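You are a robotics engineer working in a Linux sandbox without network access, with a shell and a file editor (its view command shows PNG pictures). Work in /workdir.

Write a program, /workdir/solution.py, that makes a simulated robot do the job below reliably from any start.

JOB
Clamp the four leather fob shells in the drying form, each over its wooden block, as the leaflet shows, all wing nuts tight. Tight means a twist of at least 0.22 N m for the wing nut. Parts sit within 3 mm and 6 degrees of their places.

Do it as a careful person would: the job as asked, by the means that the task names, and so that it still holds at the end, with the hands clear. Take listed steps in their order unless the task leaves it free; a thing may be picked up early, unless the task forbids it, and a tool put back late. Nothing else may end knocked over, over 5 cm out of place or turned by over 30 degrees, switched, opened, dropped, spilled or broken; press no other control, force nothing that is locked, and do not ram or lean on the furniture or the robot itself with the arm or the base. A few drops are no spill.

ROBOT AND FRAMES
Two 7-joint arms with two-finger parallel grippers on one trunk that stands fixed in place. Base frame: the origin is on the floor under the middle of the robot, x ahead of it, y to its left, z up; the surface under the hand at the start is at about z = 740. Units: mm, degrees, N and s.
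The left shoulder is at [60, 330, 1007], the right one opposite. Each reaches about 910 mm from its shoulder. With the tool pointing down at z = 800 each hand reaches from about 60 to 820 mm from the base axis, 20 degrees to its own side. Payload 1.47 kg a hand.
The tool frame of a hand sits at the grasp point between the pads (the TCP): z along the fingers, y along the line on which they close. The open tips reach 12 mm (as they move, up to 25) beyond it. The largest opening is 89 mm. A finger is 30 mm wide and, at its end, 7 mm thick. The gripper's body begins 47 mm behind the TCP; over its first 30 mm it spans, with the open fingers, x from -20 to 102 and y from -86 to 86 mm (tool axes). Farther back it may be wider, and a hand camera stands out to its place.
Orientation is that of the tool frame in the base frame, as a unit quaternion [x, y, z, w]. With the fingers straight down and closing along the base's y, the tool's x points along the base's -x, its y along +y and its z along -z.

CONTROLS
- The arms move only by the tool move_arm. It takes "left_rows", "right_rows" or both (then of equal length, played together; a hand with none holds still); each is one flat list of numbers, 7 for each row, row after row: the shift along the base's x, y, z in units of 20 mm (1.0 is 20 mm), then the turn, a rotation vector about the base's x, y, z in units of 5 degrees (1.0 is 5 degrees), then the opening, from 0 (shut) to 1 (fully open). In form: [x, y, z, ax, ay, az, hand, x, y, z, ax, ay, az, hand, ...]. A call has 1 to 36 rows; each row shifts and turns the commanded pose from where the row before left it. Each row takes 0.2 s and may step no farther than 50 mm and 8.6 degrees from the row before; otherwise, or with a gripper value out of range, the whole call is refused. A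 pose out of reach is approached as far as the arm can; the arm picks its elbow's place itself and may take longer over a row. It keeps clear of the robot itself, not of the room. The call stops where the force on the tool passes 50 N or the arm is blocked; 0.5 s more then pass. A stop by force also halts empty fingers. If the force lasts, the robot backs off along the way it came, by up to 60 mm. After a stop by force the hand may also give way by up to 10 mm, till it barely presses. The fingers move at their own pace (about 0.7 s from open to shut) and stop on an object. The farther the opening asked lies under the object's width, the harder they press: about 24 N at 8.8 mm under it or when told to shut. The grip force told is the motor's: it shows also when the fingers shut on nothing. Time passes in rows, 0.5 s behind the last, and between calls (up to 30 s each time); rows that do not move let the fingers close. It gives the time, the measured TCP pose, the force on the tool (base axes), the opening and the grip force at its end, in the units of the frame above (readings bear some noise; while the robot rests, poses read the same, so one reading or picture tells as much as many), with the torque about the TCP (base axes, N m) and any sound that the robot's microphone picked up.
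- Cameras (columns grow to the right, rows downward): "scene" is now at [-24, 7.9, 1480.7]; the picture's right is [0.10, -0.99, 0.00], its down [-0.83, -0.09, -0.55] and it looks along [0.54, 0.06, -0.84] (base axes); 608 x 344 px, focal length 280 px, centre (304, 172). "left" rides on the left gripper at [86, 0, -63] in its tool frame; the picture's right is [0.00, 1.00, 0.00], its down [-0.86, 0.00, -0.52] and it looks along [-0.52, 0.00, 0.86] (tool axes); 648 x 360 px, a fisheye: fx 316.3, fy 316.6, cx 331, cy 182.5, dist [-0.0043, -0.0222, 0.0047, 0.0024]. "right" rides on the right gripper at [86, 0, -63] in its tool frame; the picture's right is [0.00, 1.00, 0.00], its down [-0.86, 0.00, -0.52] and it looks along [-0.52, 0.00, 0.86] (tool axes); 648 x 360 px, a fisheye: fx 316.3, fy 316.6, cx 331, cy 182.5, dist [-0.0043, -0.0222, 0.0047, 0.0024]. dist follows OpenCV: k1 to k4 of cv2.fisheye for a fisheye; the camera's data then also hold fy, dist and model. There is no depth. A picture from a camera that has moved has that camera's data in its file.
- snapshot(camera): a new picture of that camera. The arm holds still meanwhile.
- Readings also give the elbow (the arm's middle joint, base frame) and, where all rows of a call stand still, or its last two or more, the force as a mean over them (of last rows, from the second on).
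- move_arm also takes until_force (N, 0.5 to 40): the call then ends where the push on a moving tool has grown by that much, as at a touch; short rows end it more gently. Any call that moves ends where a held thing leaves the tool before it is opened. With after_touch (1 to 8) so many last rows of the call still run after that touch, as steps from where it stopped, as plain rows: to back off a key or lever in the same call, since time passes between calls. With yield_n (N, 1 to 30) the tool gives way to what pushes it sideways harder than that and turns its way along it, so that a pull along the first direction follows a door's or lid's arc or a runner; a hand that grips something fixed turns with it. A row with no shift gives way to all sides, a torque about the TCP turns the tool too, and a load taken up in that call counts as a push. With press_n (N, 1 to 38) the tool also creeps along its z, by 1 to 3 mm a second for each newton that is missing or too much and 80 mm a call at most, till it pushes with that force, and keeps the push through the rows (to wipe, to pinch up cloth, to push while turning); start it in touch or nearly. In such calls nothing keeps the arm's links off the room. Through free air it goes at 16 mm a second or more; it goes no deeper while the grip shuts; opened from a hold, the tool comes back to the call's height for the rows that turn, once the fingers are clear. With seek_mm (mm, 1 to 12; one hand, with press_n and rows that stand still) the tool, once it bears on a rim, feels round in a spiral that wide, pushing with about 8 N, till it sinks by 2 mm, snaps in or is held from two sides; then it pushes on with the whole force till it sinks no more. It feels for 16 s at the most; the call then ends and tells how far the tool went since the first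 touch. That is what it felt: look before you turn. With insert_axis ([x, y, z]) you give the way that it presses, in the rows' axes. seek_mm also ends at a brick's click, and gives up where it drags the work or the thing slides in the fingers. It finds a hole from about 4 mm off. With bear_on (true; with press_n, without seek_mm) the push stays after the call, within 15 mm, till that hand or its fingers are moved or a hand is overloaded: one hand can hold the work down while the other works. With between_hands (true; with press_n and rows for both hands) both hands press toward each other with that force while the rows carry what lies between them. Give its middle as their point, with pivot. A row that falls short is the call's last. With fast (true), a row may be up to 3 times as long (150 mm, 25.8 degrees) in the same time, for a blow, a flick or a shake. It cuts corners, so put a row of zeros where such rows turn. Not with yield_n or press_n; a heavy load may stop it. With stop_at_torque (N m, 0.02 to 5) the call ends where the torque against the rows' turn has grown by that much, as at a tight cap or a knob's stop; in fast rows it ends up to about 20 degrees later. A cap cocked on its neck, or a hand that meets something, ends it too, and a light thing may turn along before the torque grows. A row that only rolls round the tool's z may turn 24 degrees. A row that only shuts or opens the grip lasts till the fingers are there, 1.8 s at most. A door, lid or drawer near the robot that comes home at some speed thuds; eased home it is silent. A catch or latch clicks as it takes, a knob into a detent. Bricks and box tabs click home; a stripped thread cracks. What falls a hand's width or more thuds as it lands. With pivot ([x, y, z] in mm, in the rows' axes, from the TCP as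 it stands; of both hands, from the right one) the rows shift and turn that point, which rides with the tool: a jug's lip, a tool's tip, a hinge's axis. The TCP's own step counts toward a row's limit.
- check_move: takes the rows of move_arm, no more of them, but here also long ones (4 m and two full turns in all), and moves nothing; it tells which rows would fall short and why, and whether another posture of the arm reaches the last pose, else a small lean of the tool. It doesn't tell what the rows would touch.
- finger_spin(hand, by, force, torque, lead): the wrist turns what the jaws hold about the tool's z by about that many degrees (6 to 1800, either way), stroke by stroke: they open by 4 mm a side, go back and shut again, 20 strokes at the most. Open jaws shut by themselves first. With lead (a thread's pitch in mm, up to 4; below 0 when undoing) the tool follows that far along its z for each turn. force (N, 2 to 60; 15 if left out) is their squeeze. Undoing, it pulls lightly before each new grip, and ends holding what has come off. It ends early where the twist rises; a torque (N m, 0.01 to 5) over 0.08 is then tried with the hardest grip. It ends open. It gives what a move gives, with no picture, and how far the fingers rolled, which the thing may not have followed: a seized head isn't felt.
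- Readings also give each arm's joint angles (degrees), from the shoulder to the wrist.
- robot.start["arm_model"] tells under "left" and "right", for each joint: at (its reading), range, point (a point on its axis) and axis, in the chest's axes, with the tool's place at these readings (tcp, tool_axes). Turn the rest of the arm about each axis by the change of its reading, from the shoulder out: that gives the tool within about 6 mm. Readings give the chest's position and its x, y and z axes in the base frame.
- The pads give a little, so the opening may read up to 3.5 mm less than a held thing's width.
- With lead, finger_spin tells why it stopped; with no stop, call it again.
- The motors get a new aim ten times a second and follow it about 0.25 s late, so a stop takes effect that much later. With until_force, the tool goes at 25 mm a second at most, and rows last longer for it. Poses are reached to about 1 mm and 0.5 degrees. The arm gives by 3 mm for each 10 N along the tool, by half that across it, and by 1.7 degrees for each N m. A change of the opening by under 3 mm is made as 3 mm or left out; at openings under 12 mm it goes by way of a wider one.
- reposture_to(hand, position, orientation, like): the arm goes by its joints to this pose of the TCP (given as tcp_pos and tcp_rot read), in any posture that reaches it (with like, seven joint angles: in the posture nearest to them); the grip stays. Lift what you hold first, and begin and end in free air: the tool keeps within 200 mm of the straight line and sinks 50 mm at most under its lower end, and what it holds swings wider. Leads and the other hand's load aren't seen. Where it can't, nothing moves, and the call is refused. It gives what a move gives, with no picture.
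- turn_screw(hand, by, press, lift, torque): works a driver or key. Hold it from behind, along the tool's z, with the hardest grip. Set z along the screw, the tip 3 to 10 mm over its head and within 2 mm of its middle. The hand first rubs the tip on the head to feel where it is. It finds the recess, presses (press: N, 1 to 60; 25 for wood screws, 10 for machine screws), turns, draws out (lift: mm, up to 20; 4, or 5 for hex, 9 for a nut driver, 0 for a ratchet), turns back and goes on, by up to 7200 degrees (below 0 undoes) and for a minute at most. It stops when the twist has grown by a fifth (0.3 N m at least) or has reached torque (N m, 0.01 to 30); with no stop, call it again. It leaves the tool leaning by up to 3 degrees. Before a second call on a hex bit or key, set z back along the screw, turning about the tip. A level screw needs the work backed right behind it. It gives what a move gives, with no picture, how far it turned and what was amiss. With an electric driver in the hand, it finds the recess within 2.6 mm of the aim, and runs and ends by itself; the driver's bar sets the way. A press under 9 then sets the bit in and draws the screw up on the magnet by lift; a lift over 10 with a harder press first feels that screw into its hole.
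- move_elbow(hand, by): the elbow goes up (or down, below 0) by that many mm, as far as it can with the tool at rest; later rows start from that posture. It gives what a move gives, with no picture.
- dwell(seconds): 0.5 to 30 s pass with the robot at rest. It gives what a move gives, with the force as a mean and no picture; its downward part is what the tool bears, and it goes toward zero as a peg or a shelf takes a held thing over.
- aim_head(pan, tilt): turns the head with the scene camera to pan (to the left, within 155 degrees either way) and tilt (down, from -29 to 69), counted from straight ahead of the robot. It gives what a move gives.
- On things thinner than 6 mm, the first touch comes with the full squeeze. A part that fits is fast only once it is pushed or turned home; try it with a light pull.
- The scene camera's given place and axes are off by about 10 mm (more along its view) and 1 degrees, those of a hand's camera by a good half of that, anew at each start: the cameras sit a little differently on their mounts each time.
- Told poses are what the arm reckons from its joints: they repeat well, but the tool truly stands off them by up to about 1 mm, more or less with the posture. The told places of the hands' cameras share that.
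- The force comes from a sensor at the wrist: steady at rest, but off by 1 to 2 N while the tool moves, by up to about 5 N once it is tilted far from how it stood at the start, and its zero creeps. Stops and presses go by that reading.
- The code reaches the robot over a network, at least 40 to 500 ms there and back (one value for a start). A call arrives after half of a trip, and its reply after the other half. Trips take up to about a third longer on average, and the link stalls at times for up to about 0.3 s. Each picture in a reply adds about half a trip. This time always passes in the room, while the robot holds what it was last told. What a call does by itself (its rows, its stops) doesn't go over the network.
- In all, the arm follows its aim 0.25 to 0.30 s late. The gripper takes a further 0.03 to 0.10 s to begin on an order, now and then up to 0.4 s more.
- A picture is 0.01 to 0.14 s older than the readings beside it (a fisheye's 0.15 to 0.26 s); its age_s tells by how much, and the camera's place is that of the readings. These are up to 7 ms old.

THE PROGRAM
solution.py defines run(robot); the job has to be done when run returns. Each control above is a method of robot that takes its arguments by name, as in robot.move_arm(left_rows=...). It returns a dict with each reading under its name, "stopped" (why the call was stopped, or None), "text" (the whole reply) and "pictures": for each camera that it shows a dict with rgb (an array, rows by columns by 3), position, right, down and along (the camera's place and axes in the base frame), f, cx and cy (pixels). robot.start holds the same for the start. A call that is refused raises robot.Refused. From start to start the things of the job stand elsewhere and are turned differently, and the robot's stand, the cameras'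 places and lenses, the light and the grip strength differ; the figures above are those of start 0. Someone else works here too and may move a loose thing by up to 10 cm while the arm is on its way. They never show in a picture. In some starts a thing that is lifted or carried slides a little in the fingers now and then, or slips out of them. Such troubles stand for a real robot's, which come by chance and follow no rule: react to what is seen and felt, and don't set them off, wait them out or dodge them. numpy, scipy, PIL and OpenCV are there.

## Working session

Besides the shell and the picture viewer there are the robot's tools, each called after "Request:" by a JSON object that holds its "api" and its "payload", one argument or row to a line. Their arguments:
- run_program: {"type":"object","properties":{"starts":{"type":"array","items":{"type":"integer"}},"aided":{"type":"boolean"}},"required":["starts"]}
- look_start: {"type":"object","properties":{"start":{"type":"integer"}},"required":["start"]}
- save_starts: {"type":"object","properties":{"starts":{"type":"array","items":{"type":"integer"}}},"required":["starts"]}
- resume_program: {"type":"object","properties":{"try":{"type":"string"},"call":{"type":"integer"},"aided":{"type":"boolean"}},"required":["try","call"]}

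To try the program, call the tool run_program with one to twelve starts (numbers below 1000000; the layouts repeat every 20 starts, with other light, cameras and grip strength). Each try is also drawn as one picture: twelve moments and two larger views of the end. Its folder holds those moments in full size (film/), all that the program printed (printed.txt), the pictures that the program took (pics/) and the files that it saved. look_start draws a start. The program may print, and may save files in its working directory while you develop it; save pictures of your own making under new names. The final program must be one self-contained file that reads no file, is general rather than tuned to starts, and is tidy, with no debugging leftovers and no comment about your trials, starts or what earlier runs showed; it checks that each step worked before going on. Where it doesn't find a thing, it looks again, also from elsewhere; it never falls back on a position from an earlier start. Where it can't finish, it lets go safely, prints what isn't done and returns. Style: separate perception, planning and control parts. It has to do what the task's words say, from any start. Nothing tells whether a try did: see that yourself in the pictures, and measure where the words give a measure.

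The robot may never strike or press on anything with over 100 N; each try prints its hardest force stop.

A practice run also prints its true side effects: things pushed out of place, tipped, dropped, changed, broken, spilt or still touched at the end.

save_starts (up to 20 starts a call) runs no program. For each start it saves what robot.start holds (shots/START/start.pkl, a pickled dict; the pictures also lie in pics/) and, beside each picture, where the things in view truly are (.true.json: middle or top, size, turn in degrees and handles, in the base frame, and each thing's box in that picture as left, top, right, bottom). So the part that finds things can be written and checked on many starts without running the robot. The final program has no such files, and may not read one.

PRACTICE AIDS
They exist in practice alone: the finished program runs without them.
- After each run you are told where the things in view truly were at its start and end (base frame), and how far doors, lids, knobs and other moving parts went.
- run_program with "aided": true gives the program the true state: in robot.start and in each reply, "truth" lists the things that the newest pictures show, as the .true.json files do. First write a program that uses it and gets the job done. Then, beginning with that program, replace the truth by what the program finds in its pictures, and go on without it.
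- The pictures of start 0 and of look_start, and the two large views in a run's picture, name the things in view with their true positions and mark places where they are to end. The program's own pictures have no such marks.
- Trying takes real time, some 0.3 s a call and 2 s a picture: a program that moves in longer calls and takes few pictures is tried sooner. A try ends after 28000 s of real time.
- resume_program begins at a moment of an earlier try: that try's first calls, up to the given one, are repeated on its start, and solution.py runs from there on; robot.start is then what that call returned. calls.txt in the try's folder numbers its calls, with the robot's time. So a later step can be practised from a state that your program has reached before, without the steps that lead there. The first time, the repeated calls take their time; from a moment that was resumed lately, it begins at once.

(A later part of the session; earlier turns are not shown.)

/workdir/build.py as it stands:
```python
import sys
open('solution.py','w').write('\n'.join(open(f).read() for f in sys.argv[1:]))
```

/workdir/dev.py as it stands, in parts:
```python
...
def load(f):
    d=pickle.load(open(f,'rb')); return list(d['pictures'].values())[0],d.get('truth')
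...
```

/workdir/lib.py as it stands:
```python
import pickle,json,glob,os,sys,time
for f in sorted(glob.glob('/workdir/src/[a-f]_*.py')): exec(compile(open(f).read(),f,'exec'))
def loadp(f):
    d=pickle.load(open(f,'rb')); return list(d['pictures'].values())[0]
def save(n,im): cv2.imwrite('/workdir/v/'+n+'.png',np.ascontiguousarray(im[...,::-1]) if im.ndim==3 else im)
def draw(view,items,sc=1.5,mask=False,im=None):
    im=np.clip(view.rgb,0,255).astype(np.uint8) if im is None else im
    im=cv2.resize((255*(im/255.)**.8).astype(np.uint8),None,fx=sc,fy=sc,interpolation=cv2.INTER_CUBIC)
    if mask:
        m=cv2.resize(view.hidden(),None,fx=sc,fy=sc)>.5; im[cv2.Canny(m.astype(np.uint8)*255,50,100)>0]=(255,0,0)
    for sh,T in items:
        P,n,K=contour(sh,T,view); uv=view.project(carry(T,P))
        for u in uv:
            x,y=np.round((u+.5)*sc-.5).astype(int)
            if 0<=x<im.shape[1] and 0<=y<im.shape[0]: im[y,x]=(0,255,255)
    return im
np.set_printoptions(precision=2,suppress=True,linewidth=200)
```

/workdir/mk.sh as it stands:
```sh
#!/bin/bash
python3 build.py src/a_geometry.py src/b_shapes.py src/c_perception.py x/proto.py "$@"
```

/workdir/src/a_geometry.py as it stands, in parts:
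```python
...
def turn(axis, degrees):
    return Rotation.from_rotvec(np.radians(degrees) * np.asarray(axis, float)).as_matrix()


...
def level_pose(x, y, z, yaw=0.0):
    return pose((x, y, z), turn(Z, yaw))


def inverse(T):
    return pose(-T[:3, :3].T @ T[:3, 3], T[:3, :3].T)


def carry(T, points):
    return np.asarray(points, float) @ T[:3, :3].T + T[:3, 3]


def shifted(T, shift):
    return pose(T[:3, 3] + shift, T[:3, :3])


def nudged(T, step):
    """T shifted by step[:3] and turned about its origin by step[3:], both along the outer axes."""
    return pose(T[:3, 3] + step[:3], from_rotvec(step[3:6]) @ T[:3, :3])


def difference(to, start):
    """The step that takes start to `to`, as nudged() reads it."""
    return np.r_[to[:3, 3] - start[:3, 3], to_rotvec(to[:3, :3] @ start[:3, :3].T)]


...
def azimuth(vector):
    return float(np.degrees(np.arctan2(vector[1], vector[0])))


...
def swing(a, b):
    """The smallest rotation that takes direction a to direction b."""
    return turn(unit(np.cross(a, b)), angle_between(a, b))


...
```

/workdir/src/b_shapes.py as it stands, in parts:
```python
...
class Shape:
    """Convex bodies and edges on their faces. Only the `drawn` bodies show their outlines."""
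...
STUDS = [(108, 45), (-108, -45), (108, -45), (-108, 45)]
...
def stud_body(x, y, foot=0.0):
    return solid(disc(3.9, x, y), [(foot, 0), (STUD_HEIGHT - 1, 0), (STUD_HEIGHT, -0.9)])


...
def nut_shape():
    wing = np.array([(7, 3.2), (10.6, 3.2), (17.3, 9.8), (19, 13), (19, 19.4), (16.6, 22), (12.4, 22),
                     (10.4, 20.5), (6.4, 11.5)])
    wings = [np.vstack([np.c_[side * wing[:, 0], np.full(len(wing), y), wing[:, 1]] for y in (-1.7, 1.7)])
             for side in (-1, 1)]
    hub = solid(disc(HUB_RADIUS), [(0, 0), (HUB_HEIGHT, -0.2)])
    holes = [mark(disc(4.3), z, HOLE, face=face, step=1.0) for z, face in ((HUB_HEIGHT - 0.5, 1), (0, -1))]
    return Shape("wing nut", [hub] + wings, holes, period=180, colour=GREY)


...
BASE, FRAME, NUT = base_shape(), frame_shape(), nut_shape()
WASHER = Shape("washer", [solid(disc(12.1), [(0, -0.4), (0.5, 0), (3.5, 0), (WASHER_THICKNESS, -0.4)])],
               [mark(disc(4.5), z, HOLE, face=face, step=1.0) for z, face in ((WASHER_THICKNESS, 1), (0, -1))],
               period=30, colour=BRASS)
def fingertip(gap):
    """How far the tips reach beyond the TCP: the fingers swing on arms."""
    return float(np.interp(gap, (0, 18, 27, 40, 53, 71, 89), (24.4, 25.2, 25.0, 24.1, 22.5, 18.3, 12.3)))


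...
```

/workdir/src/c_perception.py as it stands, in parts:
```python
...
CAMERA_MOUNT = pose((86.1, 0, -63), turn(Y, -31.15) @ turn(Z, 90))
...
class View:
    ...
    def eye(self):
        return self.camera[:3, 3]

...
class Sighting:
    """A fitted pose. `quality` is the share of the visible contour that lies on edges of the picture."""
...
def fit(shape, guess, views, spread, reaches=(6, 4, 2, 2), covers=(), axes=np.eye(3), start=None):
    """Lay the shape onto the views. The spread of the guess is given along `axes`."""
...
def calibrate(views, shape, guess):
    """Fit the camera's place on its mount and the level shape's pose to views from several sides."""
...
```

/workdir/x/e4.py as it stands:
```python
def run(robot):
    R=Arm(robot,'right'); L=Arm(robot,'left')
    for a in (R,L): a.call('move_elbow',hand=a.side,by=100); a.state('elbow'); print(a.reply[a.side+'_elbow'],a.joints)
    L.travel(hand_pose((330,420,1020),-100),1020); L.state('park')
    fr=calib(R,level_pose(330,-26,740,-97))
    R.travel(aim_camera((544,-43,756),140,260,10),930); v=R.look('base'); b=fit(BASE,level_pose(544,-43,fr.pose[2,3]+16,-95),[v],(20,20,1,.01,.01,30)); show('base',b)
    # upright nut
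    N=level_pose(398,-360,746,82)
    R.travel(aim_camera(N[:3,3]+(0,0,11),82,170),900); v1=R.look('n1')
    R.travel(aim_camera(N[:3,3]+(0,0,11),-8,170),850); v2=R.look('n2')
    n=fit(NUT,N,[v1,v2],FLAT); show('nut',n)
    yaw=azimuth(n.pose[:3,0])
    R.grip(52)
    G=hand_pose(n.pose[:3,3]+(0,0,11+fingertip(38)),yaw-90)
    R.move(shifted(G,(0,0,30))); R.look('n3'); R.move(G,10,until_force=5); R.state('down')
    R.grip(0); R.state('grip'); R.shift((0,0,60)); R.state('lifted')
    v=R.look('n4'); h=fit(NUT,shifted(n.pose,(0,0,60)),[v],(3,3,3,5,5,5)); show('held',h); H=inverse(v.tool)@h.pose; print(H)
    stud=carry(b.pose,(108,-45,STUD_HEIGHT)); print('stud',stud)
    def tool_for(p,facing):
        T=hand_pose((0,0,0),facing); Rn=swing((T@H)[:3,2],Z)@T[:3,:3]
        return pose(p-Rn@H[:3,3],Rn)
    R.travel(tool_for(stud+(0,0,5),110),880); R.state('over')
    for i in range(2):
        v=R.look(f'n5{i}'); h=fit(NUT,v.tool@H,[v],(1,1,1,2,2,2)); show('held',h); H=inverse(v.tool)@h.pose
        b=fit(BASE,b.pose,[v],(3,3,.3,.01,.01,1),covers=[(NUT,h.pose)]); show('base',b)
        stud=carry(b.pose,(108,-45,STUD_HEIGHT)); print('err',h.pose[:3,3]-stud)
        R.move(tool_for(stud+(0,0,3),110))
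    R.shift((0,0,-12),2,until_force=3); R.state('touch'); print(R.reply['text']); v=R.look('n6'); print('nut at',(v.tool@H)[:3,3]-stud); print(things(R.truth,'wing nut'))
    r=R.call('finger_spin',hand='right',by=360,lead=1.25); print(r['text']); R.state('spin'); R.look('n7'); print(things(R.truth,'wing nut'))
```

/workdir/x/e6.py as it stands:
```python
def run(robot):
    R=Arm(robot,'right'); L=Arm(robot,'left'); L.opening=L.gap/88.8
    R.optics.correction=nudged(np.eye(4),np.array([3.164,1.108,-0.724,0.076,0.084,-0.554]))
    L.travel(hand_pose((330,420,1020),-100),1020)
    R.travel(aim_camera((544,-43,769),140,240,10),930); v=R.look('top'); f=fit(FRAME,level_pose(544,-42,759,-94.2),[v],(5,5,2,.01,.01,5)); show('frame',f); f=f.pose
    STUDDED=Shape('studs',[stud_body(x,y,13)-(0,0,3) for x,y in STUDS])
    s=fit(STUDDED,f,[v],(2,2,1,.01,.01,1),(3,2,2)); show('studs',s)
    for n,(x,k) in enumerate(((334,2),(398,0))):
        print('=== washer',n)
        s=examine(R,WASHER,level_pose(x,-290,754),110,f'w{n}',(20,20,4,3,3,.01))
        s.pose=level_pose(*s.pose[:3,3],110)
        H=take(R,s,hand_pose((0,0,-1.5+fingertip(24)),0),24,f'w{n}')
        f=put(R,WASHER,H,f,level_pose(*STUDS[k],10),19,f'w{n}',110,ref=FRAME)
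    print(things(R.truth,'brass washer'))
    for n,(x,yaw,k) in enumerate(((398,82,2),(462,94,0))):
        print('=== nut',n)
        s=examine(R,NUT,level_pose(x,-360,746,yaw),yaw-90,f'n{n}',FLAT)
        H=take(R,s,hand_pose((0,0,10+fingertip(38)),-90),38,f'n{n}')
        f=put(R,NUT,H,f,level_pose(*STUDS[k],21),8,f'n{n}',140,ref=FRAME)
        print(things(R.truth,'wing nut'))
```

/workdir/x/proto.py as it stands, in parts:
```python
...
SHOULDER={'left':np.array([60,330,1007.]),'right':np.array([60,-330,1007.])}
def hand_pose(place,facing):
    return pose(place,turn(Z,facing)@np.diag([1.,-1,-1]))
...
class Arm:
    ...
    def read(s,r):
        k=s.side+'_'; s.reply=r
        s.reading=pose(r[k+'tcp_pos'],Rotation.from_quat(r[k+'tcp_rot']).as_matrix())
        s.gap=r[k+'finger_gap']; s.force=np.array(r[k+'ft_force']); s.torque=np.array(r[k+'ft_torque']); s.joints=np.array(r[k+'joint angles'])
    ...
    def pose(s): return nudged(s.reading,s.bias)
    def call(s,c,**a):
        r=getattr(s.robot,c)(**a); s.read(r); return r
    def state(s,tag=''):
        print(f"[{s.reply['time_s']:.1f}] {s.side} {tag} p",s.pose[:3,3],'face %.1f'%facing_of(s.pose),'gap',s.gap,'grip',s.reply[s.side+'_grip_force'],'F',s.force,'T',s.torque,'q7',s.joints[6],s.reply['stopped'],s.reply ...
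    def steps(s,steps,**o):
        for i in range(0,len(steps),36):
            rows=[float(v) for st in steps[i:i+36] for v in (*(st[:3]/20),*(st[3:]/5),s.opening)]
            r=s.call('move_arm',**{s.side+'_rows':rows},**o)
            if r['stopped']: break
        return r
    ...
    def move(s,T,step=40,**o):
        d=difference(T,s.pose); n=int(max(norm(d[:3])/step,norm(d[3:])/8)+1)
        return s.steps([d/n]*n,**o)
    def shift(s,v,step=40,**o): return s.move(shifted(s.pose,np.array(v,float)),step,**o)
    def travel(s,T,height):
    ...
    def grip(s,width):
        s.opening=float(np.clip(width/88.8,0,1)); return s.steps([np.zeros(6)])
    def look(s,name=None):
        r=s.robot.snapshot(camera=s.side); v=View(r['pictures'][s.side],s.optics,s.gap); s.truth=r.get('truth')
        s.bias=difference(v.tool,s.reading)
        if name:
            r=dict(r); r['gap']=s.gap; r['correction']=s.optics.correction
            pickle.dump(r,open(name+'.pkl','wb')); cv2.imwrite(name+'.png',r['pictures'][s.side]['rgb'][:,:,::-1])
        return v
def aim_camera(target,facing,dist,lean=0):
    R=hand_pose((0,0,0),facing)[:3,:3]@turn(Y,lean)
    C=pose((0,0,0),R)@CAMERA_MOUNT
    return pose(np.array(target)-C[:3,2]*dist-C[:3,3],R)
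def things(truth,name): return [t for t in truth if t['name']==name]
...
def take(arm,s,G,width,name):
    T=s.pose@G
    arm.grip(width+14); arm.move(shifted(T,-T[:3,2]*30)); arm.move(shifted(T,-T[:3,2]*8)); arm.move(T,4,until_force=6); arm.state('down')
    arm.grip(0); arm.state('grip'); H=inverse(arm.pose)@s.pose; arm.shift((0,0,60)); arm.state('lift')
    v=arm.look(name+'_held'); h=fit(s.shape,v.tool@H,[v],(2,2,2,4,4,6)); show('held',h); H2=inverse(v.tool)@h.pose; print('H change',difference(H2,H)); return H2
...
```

View /workdir/v/a.png

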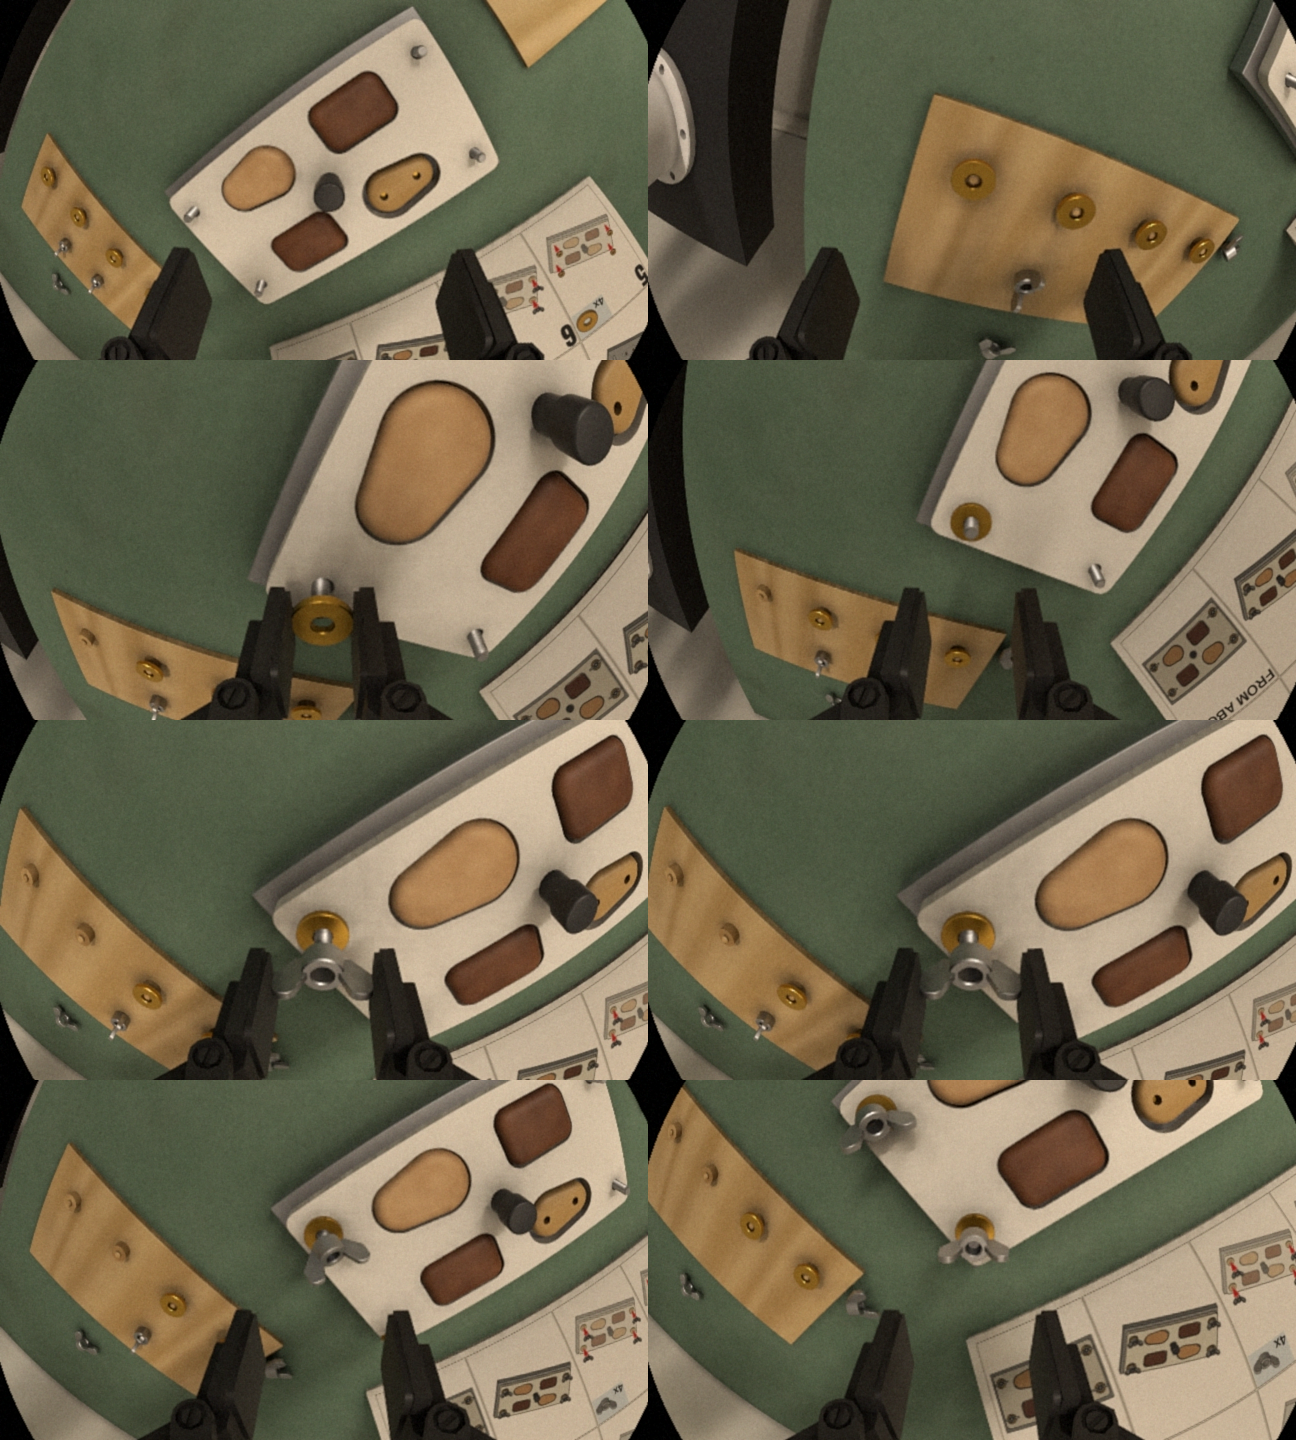

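```bash
cd /workdir; cat > x/e7.py <<'E'
def brief(r): print('   >>',' | '.join(l for l in r['text'].split('\n') if not l.startswith(('left_','right_','chest','head','time'))), {k:v for k,v in r.items() if not k.startswith(('left_','right_','chest','head','time','text','truth','pictures'))})
def put2(arm,shape,H,f,k,z,name,face,off):
    local=level_pose(*STUDS[k],z)
    def tool_for(b,dz):
        T=b@shifted(local,(off[0],off[1],dz)); A=hand_pose((0,0,0),face); Rn=swing((A@H)[:3,2],Z)@A[:3,:3]; return pose(T[:3,3]-Rn@H[:3,3],Rn)
    top=26.5-z
    arm.travel(tool_for(f,top+14),860); v=arm.look(name+'_a')
    h=fit(shape,v.tool@H,[v],(1,1,1,2,2,2)); H=inverse(v.tool)@h.pose
    f=fit(FRAME,f,[v],(3,3,.3,.01,.01,1),covers=[(shape,h.pose)]).pose
    st=fit(Shape('stud',[stud_body(*STUDS[k],17)-(0,0,3)]),f,[v],(1,1,.5,.01,.01,.01),(3,2,2),covers=[(shape,h.pose)]); print('stud vs frame',difference(st.pose,f),st.quality)
    arm.move(tool_for(f,top+3)); arm.look(name+'_b'); print('at',difference(inverse(f)@arm.pose@H,local))
    arm.move(tool_for(f,top-3),3,until_force=2); arm.state('touch'); print('at',difference(inverse(f)@arm.pose@H,local))
    t=time.time(); r=arm.steps([np.zeros(6)]*2,press_n=6,seek_mm=3); brief(r); arm.state('seek'); print('at',difference(inverse(f)@arm.pose@H,local),time.time()-t)
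    v=arm.look(name+'_c'); h=fit(shape,v.tool@H,[v],(1,1,1,4,4,2)); print('seen',difference(inverse(f)@h.pose,local))
def run(robot):
    R=Arm(robot,'right'); L=Arm(robot,'left'); L.opening=L.gap/88.8
    R.optics.correction=nudged(np.eye(4),np.array([3.164,1.108,-0.724,0.076,0.084,-0.554]))
    L.travel(hand_pose((330,420,1020),-100),1020)
    f=level_pose(543.8,-41.9,758.9,-94.1)
    for n,(x,k,off) in enumerate(((333.2,2,(1.5,0)),(397.2,0,(0,1.5)))):
        print('=== washer',n,time.time()%10000)
        s=Sighting(WASHER,level_pose(x,-288.8,754.6,110)); R.travel(hand_pose((x,-288.8,810),110),850); R.look()
        H=take(R,s,hand_pose((0,0,-1.5+fingertip(24)),0),24,f'w{n}')
        put2(R,WASHER,H,f,k,10,f'w{n}',110,off); R.grip(34); R.shift((0,0,50))
    for n,(x,yaw,k,off) in enumerate(((397,82.6,2,(1.5,0)),(461.5,94.6,0,(0,1.5)))):
        print('=== nut',n,time.time()%10000)
        s=Sighting(NUT,level_pose(x,-359,746.5,yaw)); R.travel(hand_pose((x,-359,815),yaw-90),850); R.look()
        H=take(R,s,hand_pose((0,0,10+fingertip(38)),-90),38,f'n{n}')
        put2(R,NUT,H,f,k,21,f'n{n}',150,off)
        print(things(R.truth,'wing nut'),time.time()%10000)
        if n==0:
            for i in range(3):
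                r=R.call('finger_spin',hand='right',by=1080,lead=1.25,torque=0.3); brief(r); R.state('spin'); R.look(f'spin{i}'); print(things(R.truth,'wing nut'),time.time()%10000)
                if r['stopped'] or 'twist' in r['text']: break
            R.opening=R.gap/88.8; R.shift((0,0,50))
        else:
            for i in range(2):
                r=R.steps([np.array([0,0,-1.25/16,0,0,-22.5])]*8,stop_at_torque=0.1); brief(r); R.state('stroke'); R.grip(50); R.steps([np.array([0,0,0,0,0,22.5])]*8); R.grip(0); R.state('regrip')
            R.look('own'); print(things(R.truth,'wing nut'),time.time()%10000)
E
./mk.sh x/e7.py; python3 -c "import solution"
```

```text
(no output)
```

Request:
{"api": "resume_program", "payload": {
  "try": "006_start0",
  "call": 202,
  "aided": true
}}

```text
start 0: the program ran to its end; ended at 431 s after 81 calls; force stops 0; side effects: form nut2 is still touched; picture: runs/008_start0/film.png
truly, at the start (base frame, mm): drying form base middle [544.0, -43.0, 762.0], turned -95.0 degrees; oval form block middle [400.0, 147.0, 751.0], turned 6.0 degrees; square form block middle [275.0, 201.0, 752.0], turned 122.0 degrees; square form block middle [466.0, 210.0, 753.0], turned -88.0 degrees; oval form block middle [531.0, 177.0, 753.0], turned -36.0 degrees; oval leather shell middle [466.0, 325.0, 755.0], turned 90.0 degrees; square leather shell middle [722.0, 248.0, 749.0], turned 117.0 degrees; square leather shell middle [393.0, 325.0, 755.0], turned -90.0 degrees; oval leather shell middle [325.0, 430.0, 749.0], turned -92.0 degrees; clamp frame middle [330.0, -26.0, 759.0], turned -97.0 degrees; brass washer middle [334.0, -290.0, 756.0], turned 90.0 degrees; brass washer middle [398.0, -290.0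, 756.0], turned 90.0 degrees; brass washer middle [462.0, -290.0, 756.0], turned 90.0 degrees; brass washer middle [526.0, -290.0, 756.0], turned 90.0 degrees; wing nut middle [415.0, -462.0, 748.0], turned 164.0 degrees; wing nut middle [398.0, -360.0, 757.0], turned 82.0 degrees
truly, at the end (base frame, mm): drying form base middle [544.0, -43.0, 762.0], turned -95.0 degrees; oval form block middle [581.0, -1.0, 763.0], turned 85.0 degrees; oval leather shell middle [506.0, -85.0, 765.0], turned -95.0 degrees; square leather shell middle [574.0, -91.0, 765.0], turned 85.0 degrees; square leather shell middle [514.0, 5.0, 765.0], turned -95.0 degrees; oval leather shell middle [319.0, 418.0, 749.0], turned 84.0 degrees; clamp frame middle [545.0, -43.0, 778.0], turned -95.0 degrees; brass washer middle [490.0, -147.0, 771.0], turned 93.0 degrees; brass washer middle [580.0, -154.0, 771.0], turned 94.0 degrees; brass washer middle [462.0, -290.0, 756.0], turned 90.0 degrees; brass washer middle [526.0, -290.0, 756.0], turned 90.0 degrees; wing nut middle [415.0, -462.0, 748.0], turned 164.0 degrees; wing nut middle [391.0, -362.0, 757.0], turned 73.0 degrees; wing nut middle [580.0, -154.0, 790.0], turned -121.0 degrees; wing nut middle [578.0, -281.0, 748.0], turned 147.0 degrees; drying form leaflet middle [792.0, -46.0, 873.0], turned -98.0 degrees
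 in row 2 (right hand)': 'it sank and bears again, or is held from two sides; the commanded pose is now the measured one'}
[413.2] right seek p [ 578.38 -152.35  815.42] face 150.2 gap 38.0 grip 23.5 F [-0.4 -1.2  0.7] T [ 0.09 -0.09 -0.01] q7 -136.1 stopped in row 2 (right hand): it sank and bears again, or is held from two sides; the commanded pose is now the measured one 
at [ -0.79  -1.41   0.74  -0.1   -0.33 -25.95] 81.32590556144714
seen [  0.31  -1.34   0.47  -0.65  -0.05 -25.6 ]
[{'name': 'wing nut', 'centre': [415.0, -462.0, 748.0], 'size': [38.0, 17.0, 22.0], 'yaw': 164.0, 'tilt': 90, 'foot_top_z': [740.0, 757.0]}, {'name': 'wing nut', 'centre': [391.0, -362.0, 757.0], 'size': [38.0, 17.0, 22.0], 'yaw': 73.0, 'tilt': 0, 'foot_top_z': [746.0, 768.0]}, {'name': 'wing nut', 'centre': [580.0, -154.0, 791.0], 'size': [38.0, 17.0, 22.0], 'yaw': -120.0, 'tilt': 0, 'foot_top_z': [780.0, 802.0]}, {'name': 'wing nut', 'centre': [578.0, -281.0, 748.0], 'size': [38.0, 17.0, 22.0], 'yaw': 147.0, 'tilt': 90, 'foot_top_z': [735.0, 761.0]}] 8025.308650493622
   >> right joints allow a turn about the tool's z of: [160.0, -260.0] {'stopped': None, "right joints allow a turn about the tool's z of": [160.0, -260.0]}
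[416.9] right stroke p [ 578.51 -154.21  814.26] face -30.3 gap 38.0 grip 24.3 F [ 0.  -3.1 -0.2] T [ 0.08 -0.06  0.03] q7 29.1 None 
[421.7] right regrip p [ 578.41 -153.81  813.86] face 150.0 gap 38.0 grip 23.7 F [-0.6 -0.8  0.3] T [ 0.07 -0.04  0.  ] q7 -135.8 None 
   >> right joints allow a turn about the tool's z of: [160.0, -260.0] {'stopped': None, "right joints allow a turn about the tool's z of": [160.0, -260.0]}
[425.3] right stroke p [ 578.41 -153.81  812.96] face -30.4 gap 38.0 grip 23.5 F [-0.1 -3.4  0.1] T [ 0.09 -0.02  0.04] q7 29.3 None 
[430.8] right regrip p [ 578.61 -153.71  813.26] face 150.2 gap 38.0 grip 23.5 F [-0.2 -1.1  0.1] T [ 0.12 -0.02  0.  ] q7 -136.1 None 
[{'name': 'wing nut', 'centre': [415.0, -462.0, 748.0], 'size': [38.0, 17.0, 22.0], 'yaw': 164.0, 'tilt': 90, 'foot_top_z': [740.0, 757.0]}, {'name': 'wing nut', 'centre': [391.0, -362.0, 757.0], 'size': [38.0, 17.0, 22.0], 'yaw': 73.0, 'tilt': 0, 'foot_top_z': [746.0, 768.0]}, {'name': 'wing nut', 'centre': [580.0, -154.0, 790.0], 'size': [38.0, 17.0, 22.0], 'yaw': -121.0, 'tilt': 0, 'foot_top_z': [779.0, 801.0]}, {'name': 'wing nut', 'centre': [578.0, -281.0, 748.0], 'size': [38.0, 17.0, 22.0], 'yaw': 147.0, 'tilt': 90, 'foot_top_z': [735.0, 761.0]}] 8112.217106103897
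```

```bash
cd /workdir; D=runs/008_start0; cat $D/printed.txt | cut -c1-420 | grep -v " cal \| lift \| open \| down "
```

```text
=== washer 0 7408.688626289368
[295.4] right grip p [ 333.31 -287.47  778.37] face 110.1 gap 23.7 grip 23.8 F [-0.1 -0.5 -0.1] T [ 0.08 -0.03  0.01] q7 -95.3 None 
held washer [ 332.68 -288.06  814.68] yaw 108.35 tilt 2.32 q 0.77 vis 0.74 holes 0.58
H change [ 0.98  0.83 -0.27  0.34  2.19  1.65]
stud vs frame [-1.13  0.81 -0.14  0.   -0.   -0.  ] 0.7106910130275623
at [   1.68   -0.5    19.75   -0.07    0.28 -157.9 ]
[302.7] right touch p [ 490.08 -146.99  810.81] face 109.9 gap 23.1 grip 23.5 F [-0.4 -1.   0. ] T [ 0.13 -0.04  0.01] q7 -85.7 stopped in row 2 (right hand): the force on the tool changed by as much as was asked; the commanded pose now lies on the row's line, as far along as the tool got 
at [   1.4     0.68   18.35   -0.07    0.28 -157.9 ]
   >> right joints allow a turn about the tool's z of: [300.0, -100.0] | the right tool went since the first touch: [-2.3, 2.1, -16.5] | stopped in row 2 (right hand): it sank and bears again, or is held from two sides; the commanded pose is now the measured one {'stopped': 'stopped in row 2 (right hand): it sank and bears again, or is held from two sides; the commanded pose is now the measured one', "right joints al
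[309.0] right seek p [ 488.48 -144.39  793.81] face 109.9 gap 23.1 grip 23.7 F [-0.1 -0.1  0.1] T [ 0.12 -0.01  0.01] q7 -85.6 stopped in row 2 (right hand): it sank and bears again, or is held from two sides; the commanded pose is now the measured one 
at [  -1.12   -1.24    1.35   -0.27   -0.19 -157.91] 64.69098329544067
seen [  -0.64   -1.38    1.6    -3.06   -0.52 -157.75]
=== washer 1 7533.200800180435
[320.0] right grip p [ 397.2  -288.48  777.85] face 109.9 gap 23.7 grip 23.6 F [-0.2 -0.7  0.1] T [ 0.11 -0.03  0.01] q7 -103.5 None 
held washer [ 397.07 -288.28  815.81] yaw 110.25 tilt 1.66 q 0.77 vis 0.72 holes 0.51
H change [ 0.78  0.44 -0.97 -0.35  1.6  -0.27]
stud vs frame [ 0.76  0.18 -0.01  0.    0.    0.  ] 0.5111750794561111
at [   0.23    0.97   19.47    0.34   -0.12 -155.28]
[327.6] right touch p [ 581.59 -153.53  808.7 ] face 110.1 gap 23.7 grip 24.1 F [-0.1 -0.6  0.3] T [ 0.09 -0.01  0.01] q7 -94.2 stopped in row 2 (right hand): the force on the tool changed by as much as was asked; the commanded pose now lies on the row's line, as far along as the tool got 
at [  -0.41    1.89   16.87   -0.23    0.2  -155.28]
   >> right joints allow a turn about the tool's z of: [300.0, -120.0] | the right tool went since the first touch: [-3.7, 1.5, -15.0] | stopped in row 2 (right hand): it sank and bears again, or is held from two sides; the commanded pose is now the measured one {'stopped': 'stopped in row 2 (right hand): it sank and bears again, or is held from two sides; the commanded pose is now the measured one', "right joints al
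[333.6] right seek p [ 577.99 -151.73  793.7 ] face 110.2 gap 23.1 grip 23.9 F [ 0.  -0.8  0.6] T [ 0.1  -0.01 -0.01] q7 -93.6 stopped in row 2 (right hand): it sank and bears again, or is held from two sides; the commanded pose is now the measured one 
at [  -1.87   -1.77    1.87    0.1     0.32 -155.19] 79.23764634132385
seen [  -1.64   -1.51    2.21   -5.2    -3.01 -154.92]
=== nut 0 7678.257682085037
[347.7] right grip p [ 396.71 -359.91  780.98] face -7.2 gap 38.0 grip 23.7 F [-0.1 -0.5  0.1] T [ 0.06 -0.03  0.  ] q7 3.5 None 
held wing nut [ 397.11 -358.86  807.14] yaw 84.89 tilt 1.61 q 0.33 vis 0.29 holes 1.00
H change [ 0.33  0.51 -0.56  1.42  1.13 -2.15]
stud vs frame [-1.07 -0.41 -0.11  0.   -0.   -0.  ] 0.8603084820593725
at [  1.43   0.23   9.37   0.37   0.07 -24.13]
[358.2] right touch p [ 489.97 -147.65  816.07] face 149.9 gap 0.0 grip 19.1 F [-0.4 -0.7  0.4] T [ 0.09 -0.07  0.  ] q7 -133.1 None 
at [  0.97  -0.38   1.97  -0.08  -0.05 -24.12]
   >> right joints allow a turn about the tool's z of: [340.0, -50.0] | the right tool went since the first touch: [0.3, 0.2, 0.0] {'stopped': None, "right joints allow a turn about the tool's z of": [340.0, -50.0], 'the right tool went since the first touch': [0.3, 0.2, 0.0]}
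[376.2] right seek p [ 490.87 -147.05  808.97] face 149.9 gap 0.0 grip 19.7 F [-2.9 -1.7  7.5] T [0.07 0.08 0.01] q7 -133.5 None 
at [  0.3    0.47  -5.13  -0.08  -0.05 -24.12] 166.14007329940796
seen [  0.7    0.46  -5.09  -0.79  -0.38 -23.91]
[{'name': 'wing nut', 'centre': [415.0, -462.0, 748.0], 'size': [38.0, 17.0, 22.0], 'yaw': 164.0, 'tilt': 90, 'foot_top_z': [740.0, 757.0]}, {'name': 'wing nut', 'centre': [391.0, -363.0, 757.0], 'size': [38.0, 17.0, 22.0], 'yaw': 73.0, 'tilt': 0, 'foot_top_z': [746.0, 768.0]}, {'name': 'wing nut', 'centre': [462.0, -360.0, 757.0], 'size': [38.0, 17.0, 22.0], 'yaw': 94.0, 'tilt': 0, 'foot_top_z': [746.0, 768.0]}, {'n
   >> fingers rolled: 0.0 | strokes: 0 | stopped: the jaws are shut, and hold nothing {'stopped': 'the jaws are shut, and hold nothing', 'fingers rolled': 0.0, 'strokes': 0}
[379.0] right spin p [ 489.57 -147.83  808.83] face 150.0 gap 0.0 grip 19.0 F [-0.2 -0.6  0.2] T [ 0.08 -0.03  0.  ] q7 -133.2 the jaws are shut, and hold nothing 
[{'name': 'wing nut', 'centre': [415.0, -462.0, 748.0], 'size': [38.0, 17.0, 22.0], 'yaw': 164.0, 'tilt': 90, 'foot_top_z': [740.0, 757.0]}, {'name': 'wing nut', 'centre': [391.0, -363.0, 757.0], 'size': [38.0, 17.0, 22.0], 'yaw': 73.0, 'tilt': 0, 'foot_top_z': [746.0, 768.0]}, {'name': 'wing nut', 'centre': [462.0, -360.0, 757.0], 'size': [38.0, 17.0, 22.0], 'yaw': 94.0, 'tilt': 0, 'foot_top_z': [746.0, 768.0]}, {'n
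=== nut 1 7904.808692216873
[392.8] right grip p [ 461.25 -357.91  780.97] face 4.5 gap 38.0 grip 24.4 F [-0.5 -0.7  0. ] T [ 0.09 -0.07 -0.01] q7 -16.3 None 
held wing nut [ 461.07 -358.59  807.02] yaw 94.49 tilt 1.02 q 0.82 vis 0.79 holes 0.73
H change [-0.44 -0.7  -0.26 -0.39 -0.82 -0.02]
stud vs frame [-1.32  0.15 -0.15  0.   -0.   -0.  ] 0.8746483114848428
at [ -0.14   1.79   8.64   0.12  -0.21 -26.17]
[403.0] right touch p [ 582.18 -153.05  820.62] face 150.1 gap 38.0 grip 23.0 F [-0.3 -0.7  0.4] T [ 0.09 -0.05  0.02] q7 -137.0 stopped in row 3 (right hand): the force on the tool changed by as much as was asked; the commanded pose now lies on the row's line, as far along as the tool got 
at [ -0.8    2.65   5.94   0.1    0.48 -26.06]
   >> right joints allow a turn about the tool's z of: [340.0, -80.0] | the right tool went since the first touch: [-3.7, 0.4, -5.1] | stopped in row 2 (right hand): it sank and bears again, or is held from two sides; the commanded pose is now the measured one {'stopped': 'stopped in row 2 (right hand): it sank and bears again, or is held from two sides; the commanded pose is now the measured one', "right joints allo
[413.2] right seek p [ 578.38 -152.35  815.42] face 150.2 gap 38.0 grip 23.5 F [-0.4 -1.2  0.7] T [ 0.09 -0.09 -0.01] q7 -136.1 stopped in row 2 (right hand): it sank and bears again, or is held from two sides; the commanded pose is now the measured one 
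at [ -0.79  -1.41   0.74  -0.1   -0.33 -25.95] 81.32590556144714
seen [  0.31  -1.34   0.47  -0.65  -0.05 -25.6 ]
[{'name': 'wing nut', 'centre': [415.0, -462.0, 748.0], 'size': [38.0, 17.0, 22.0], 'yaw': 164.0, 'tilt': 90, 'foot_top_z': [740.0, 757.0]}, {'name': 'wing nut', 'centre': [391.0, -362.0, 757.0], 'size': [38.0, 17.0, 22.0], 'yaw': 73.0, 'tilt': 0, 'foot_top_z': [746.0, 768.0]}, {'name': 'wing nut', 'centre': [580.0, -154.0, 791.0], 'size': [38.0, 17.0, 22.0], 'yaw': -120.0, 'tilt': 0, 'foot_top_z': [780.0, 802.0]}, {
   >> right joints allow a turn about the tool's z of: [160.0, -260.0] {'stopped': None, "right joints allow a turn about the tool's z of": [160.0, -260.0]}
[416.9] right stroke p [ 578.51 -154.21  814.26] face -30.3 gap 38.0 grip 24.3 F [ 0.  -3.1 -0.2] T [ 0.08 -0.06  0.03] q7 29.1 None 
[421.7] right regrip p [ 578.41 -153.81  813.86] face 150.0 gap 38.0 grip 23.7 F [-0.6 -0.8  0.3] T [ 0.07 -0.04  0.  ] q7 -135.8 None 
   >> right joints allow a turn about the tool's z of: [160.0, -260.0] {'stopped': None, "right joints allow a turn about the tool's z of": [160.0, -260.0]}
[425.3] right stroke p [ 578.41 -153.81  812.96] face -30.4 gap 38.0 grip 23.5 F [-0.1 -3.4  0.1] T [ 0.09 -0.02  0.04] q7 29.3 None 
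[430.8] right regrip p [ 578.61 -153.71  813.26] face 150.2 gap 38.0 grip 23.5 F [-0.2 -1.1  0.1] T [ 0.12 -0.02  0.  ] q7 -136.1 None 
[{'name': 'wing nut', 'centre': [415.0, -462.0, 748.0], 'size': [38.0, 17.0, 22.0], 'yaw': 164.0, 'tilt': 90, 'foot_top_z': [740.0, 757.0]}, {'name': 'wing nut', 'centre': [391.0, -362.0, 757.0], 'size': [38.0, 17.0, 22.0], 'yaw': 73.0, 'tilt': 0, 'foot_top_z': [746.0, 768.0]}, {'name': 'wing nut', 'centre': [580.0, -154.0, 790.0], 'size': [38.0, 17.0, 22.0], 'yaw': -121.0, 'tilt': 0, 'foot_top_z': [779.0, 801.0]}, {
```

```bash
cd /workdir; python3 - <<'E'
import json,glob,numpy as np
for s in range(20):
    T={}
    for f in glob.glob(f'shots/{s}/pics/*.true.json'):
        for t in json.load(open(f)): T[(t['name'],tuple(t['centre']))]=t
    g=lambda n:[t for t in T.values() if n in t['name']]
    b=g('form base')[0]; fr=g('frame')[0]
    P=np.array([t['centre'] for t in g('block')+g('shell')]); W=np.array([t['centre'] for t in g('washer')]); N=np.array([t['centre'] for t in g('nut')])
    c=np.array(b['centre']); 
    print(s,'base',c[:2],b['yaw'],'frame',(np.array(fr['centre'])-c)[:2],fr['yaw'],'| L x',P[:,0].min(),P[:,0].max(),'y',P[:,1].min(),P[:,1].max(),'rel',(P.min(0)-c)[:2],(P.max(0)-c)[:2],'| W',(W.mean(0)-c)[:2].round(),'N',(N-c)[:,:2].tolist())
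E
```

```text
Traceback (most recent call last):
  File "<stdin>", line 5, in <module>
TypeError: string indices must be integers, not 'str'
```

```bash
cd /workdir; cat >> lib.py <<'E'
def truth_of(s):
    T={}
    for f in glob.glob(f'/workdir/shots/{s}/pics/*.true.json'):
        d=json.load(open(f))
        for t in (d if isinstance(d,list) else d['things']): T[(t['name'],tuple(t['centre']))]=t
    return list(T.values())
E
python3 - <<'E'
exec(open('lib.py').read())
for s in range(20):
    T=truth_of(s)
    g=lambda n:[t for t in T if n in t['name']]
    b=g('form base')[0]; fr=g('frame')[0]
    P=np.array([t['centre'] for t in g('block')+g('shell')]); W=np.array([t['centre'] for t in g('washer')]); N=np.array([t['centre'] for t in g('nut')])
    c=np.array(b['centre']); 
    print(s,'B',c[:2],b['yaw'],'F',(np.array(fr['centre'])-c)[:2],fr['yaw'],'|L',P.min(0)[:2],P.max(0)[:2],'rel',(P.min(0)-c)[:2],(P.max(0)-c)[:2],'|W',(W.mean(0)-c)[:2].round(),'N',(N-c)[:,:2].astype(int).tolist(), [t['name'] for t in T if 'leaf' in t['name'] or 'cloth' in t['name']])
E
```

```text
0 B [544. -43.] -95.0 F [-214.   17.] -97.0 |L [275. 147.] [722. 430.] rel [-269.  190.] [178. 473.] |W [-114. -247.] N [[-129, -419], [-146, -317]] []
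1 B [ 480. -104.] -86.0 F [-195.   16.] -94.0 |L [269. 101.] [538. 275.] rel [-211.  205.] [ 58. 379.] |W [-100. -236.] N [[-84, -414], [-132, -306]] []
2 B [476.  31.] -84.0 F [-188.   13.] -83.0 |L [233. 242.] [514. 446.] rel [-243.  211.] [ 38. 415.] |W [ -96. -221.] N [[12, -302], [-128, -291]] []
3 B [590.  52.] -89.0 F [-209.    8.] -84.0 |L [373. 236.] [715. 421.] rel [-217.  184.] [125. 369.] |W [-110. -242.] N [[-151, -395], [-142, -312]] []
4 B [629. 103.] -94.0 F [-198.   -7.] -93.0 |L [494. 289.] [708. 635.] rel [-135.  186.] [ 79. 532.] |W [ -99. -243.] N [[-179, -402], [-131, -313]] []
5 B [679. -20.] -97.0 F [-191.  -13.] -94.0 |L [428. 142.] [728. 339.] rel [-251.  162.] [ 49. 359.] |W [ -99. -270.] N [[-241, -350], [-131, -340]] []
6 B [513.  63.] -87.0 F [-189.    7.] -94.0 |L [266. 250.] [618. 459.] rel [-247.  187.] [105. 396.] |W [ -83. -253.] N [[0, -355], [-115, -323]] []
7 B [591.  46.] -95.0 F [-192.    8.] -87.0 |L [324. 222.] [762. 425.] rel [-267.  176.] [171. 379.] |W [-111. -236.] N [[-261, -206], [-143, -306]] []
8 B [592.  70.] -97.0 F [-217.   -2.] -94.0 |L [322. 236.] [637. 435.] rel [-270.  166.] [ 45. 365.] |W [-117. -264.] N [[-204, -189], [-147, -335]] []
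9 B [543.  68.] -84.0 F [-212.  -20.] -89.0 |L [293. 246.] [645. 425.] rel [-250.  178.] [102. 357.] |W [-113. -258.] N [[-152, -438], [-145, -328]] []
10 B [598. -59.] -88.0 F [-213.   38.] -92.0 |L [317. 153.] [629. 446.] rel [-281.  212.] [ 31. 505.] |W [-118. -231.] N [[-291, -257], [-150, -301]] []
11 B [471.  45.] -94.0 F [-173.   39.] -88.0 |L [246. 283.] [674. 490.] rel [-225.  238.] [203. 445.] |W [ -91. -235.] N [[-199, -137], [-123, -305]] []
12 B [ 515. -102.] -96.0 F [-170.   22.] -90.0 |L [288.  91.] [706. 302.] rel [-227.  193.] [191. 404.] |W [ -85. -238.] N [[87, -318], [-117, -308]] []
13 B [478.  56.] -95.0 F [-183.   47.] -90.0 |L [237. 237.] [591. 549.] rel [-241.  181.] [113. 493.] |W [ -98. -246.] N [[-17, -353], [-130, -316]] []
14 B [613.  92.] -91.0 F [-192.    1.] -89.0 |L [407. 312.] [694. 589.] rel [-206.  220.] [ 81. 497.] |W [ -82. -234.] N [[-184, -405], [-116, -303]] []
15 B [543. -29.] -97.0 F [-185.  -20.] -93.0 |L [270. 121.] [597. 454.] rel [-273.  150.] [ 54. 483.] |W [-113. -261.] N [[47, -189], [-145, -331]] []
16 B [522.  77.] -92.0 F [-195.    5.] -86.0 |L [272. 258.] [557. 425.] rel [-250.  181.] [ 35. 348.] |W [ -92. -267.] N [[-184, -160], [-124, -337]] []
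17 B [533.  81.] -89.0 F [-206.  -22.] -94.0 |L [272. 239.] [539. 456.] rel [-261.  158.] [  6. 375.] |W [-103. -271.] N [[-83, -510], [-135, -341]] []
18 B [536.  -4.] -88.0 F [-183.   -4.] -86.0 |L [271. 164.] [663. 375.] rel [-265.  168.] [127. 379.] |W [-109. -241.] N [[41, -379], [-133, -314]] []
19 B [587.  67.] -89.0 F [-172.  -16.] -93.0 |L [332. 240.] [692. 534.] rel [-255.  173.] [105. 467.] |W [-107. -257.] N [[-172, -180], [-139, -327]] []
```

```bash
cd /workdir; cat > x/e8.py <<'E'
def run(robot):
    t0=time.time(); print('start',t0)
    R=Arm(robot,'right'); L=Arm(robot,'left'); print(L.pose[:3,3],R.pose[:3,3],L.joints,R.joints,robot.start['head pan, tilt'])
    tr=robot.start['truth']; f=things(tr,'clamp frame')[0]; b=things(tr,'drying form base')[0]
    F=level_pose(*f['centre'][:2],740,f['yaw']); c=np.array([*b['centre'][:2],740.])
    for a in (R,L): a.call('move_elbow',hand=a.side,by=100)
    park={'left':hand_pose((250,400,1030),-80),'right':hand_pose((250,-370,1030),80)}
    R.travel(park['right'],1030); R.state('park'); L.travel(park['left'],1030); L.state('park'); print(R.reply['right_elbow'],R.reply['left_elbow'])
    r=robot.snapshot(camera='scene'); pickle.dump(dict(r),open('scene.pkl','wb')); cv2.imwrite('scene.png',r['pictures']['scene']['rgb'][:,:,::-1])
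    for a,sg in ((L,1),(R,-1)):
        az=azimuth(F[:3,3]-SHOULDER[a.side]); V=[]
        for k,(rel,lean,d) in enumerate(((-80,10,220),(0,0,200),(70,25,220),(130,5,190))):
            a.travel(aim_camera(F[:3,3]+(0,0,10),az+sg*rel,d,lean),870); V.append(a.look(f'{a.side}_cal{k}'))
        s=calibrate(V,FRAME,F); print('calib',s.pose[:3,3],azimuth(s.pose[:3,0]),s.quality,difference(a.optics.correction,np.eye(4)))
        a.travel(aim_camera(c+(0,0,16),sg*140,300,15),930); a.state('base'); a.look(f'{a.side}_base')
        for k,dy in enumerate((170,320,470)):
            eye=c+(-50 if sg>0 else -100,sg*dy,320)
            if sg<0: eye[1]=max(eye[1]+30,-420)
            T=hand_pose((0,0,0),sg*90)@pose((0,0,0),turn(Y,18)); T=shifted(T,eye-carry(T,CAMERA_MOUNT[:3,3])) if sg>0 else None
            if sg<0: T=hand_pose((0,0,0),90)@pose((0,0,0),turn(Y,18)); T=shifted(T,eye+(0,60,0)-carry(T,CAMERA_MOUNT[:3,3]))
            a.travel(T,950); a.state('survey'); a.look(f'{a.side}_s{k}')
        a.travel(park[a.side],1000)
    print('end',time.time(),time.time()-t0)
E
./mk.sh x/e8.py; python3 -c "import solution"
```

```text
(no output)
```

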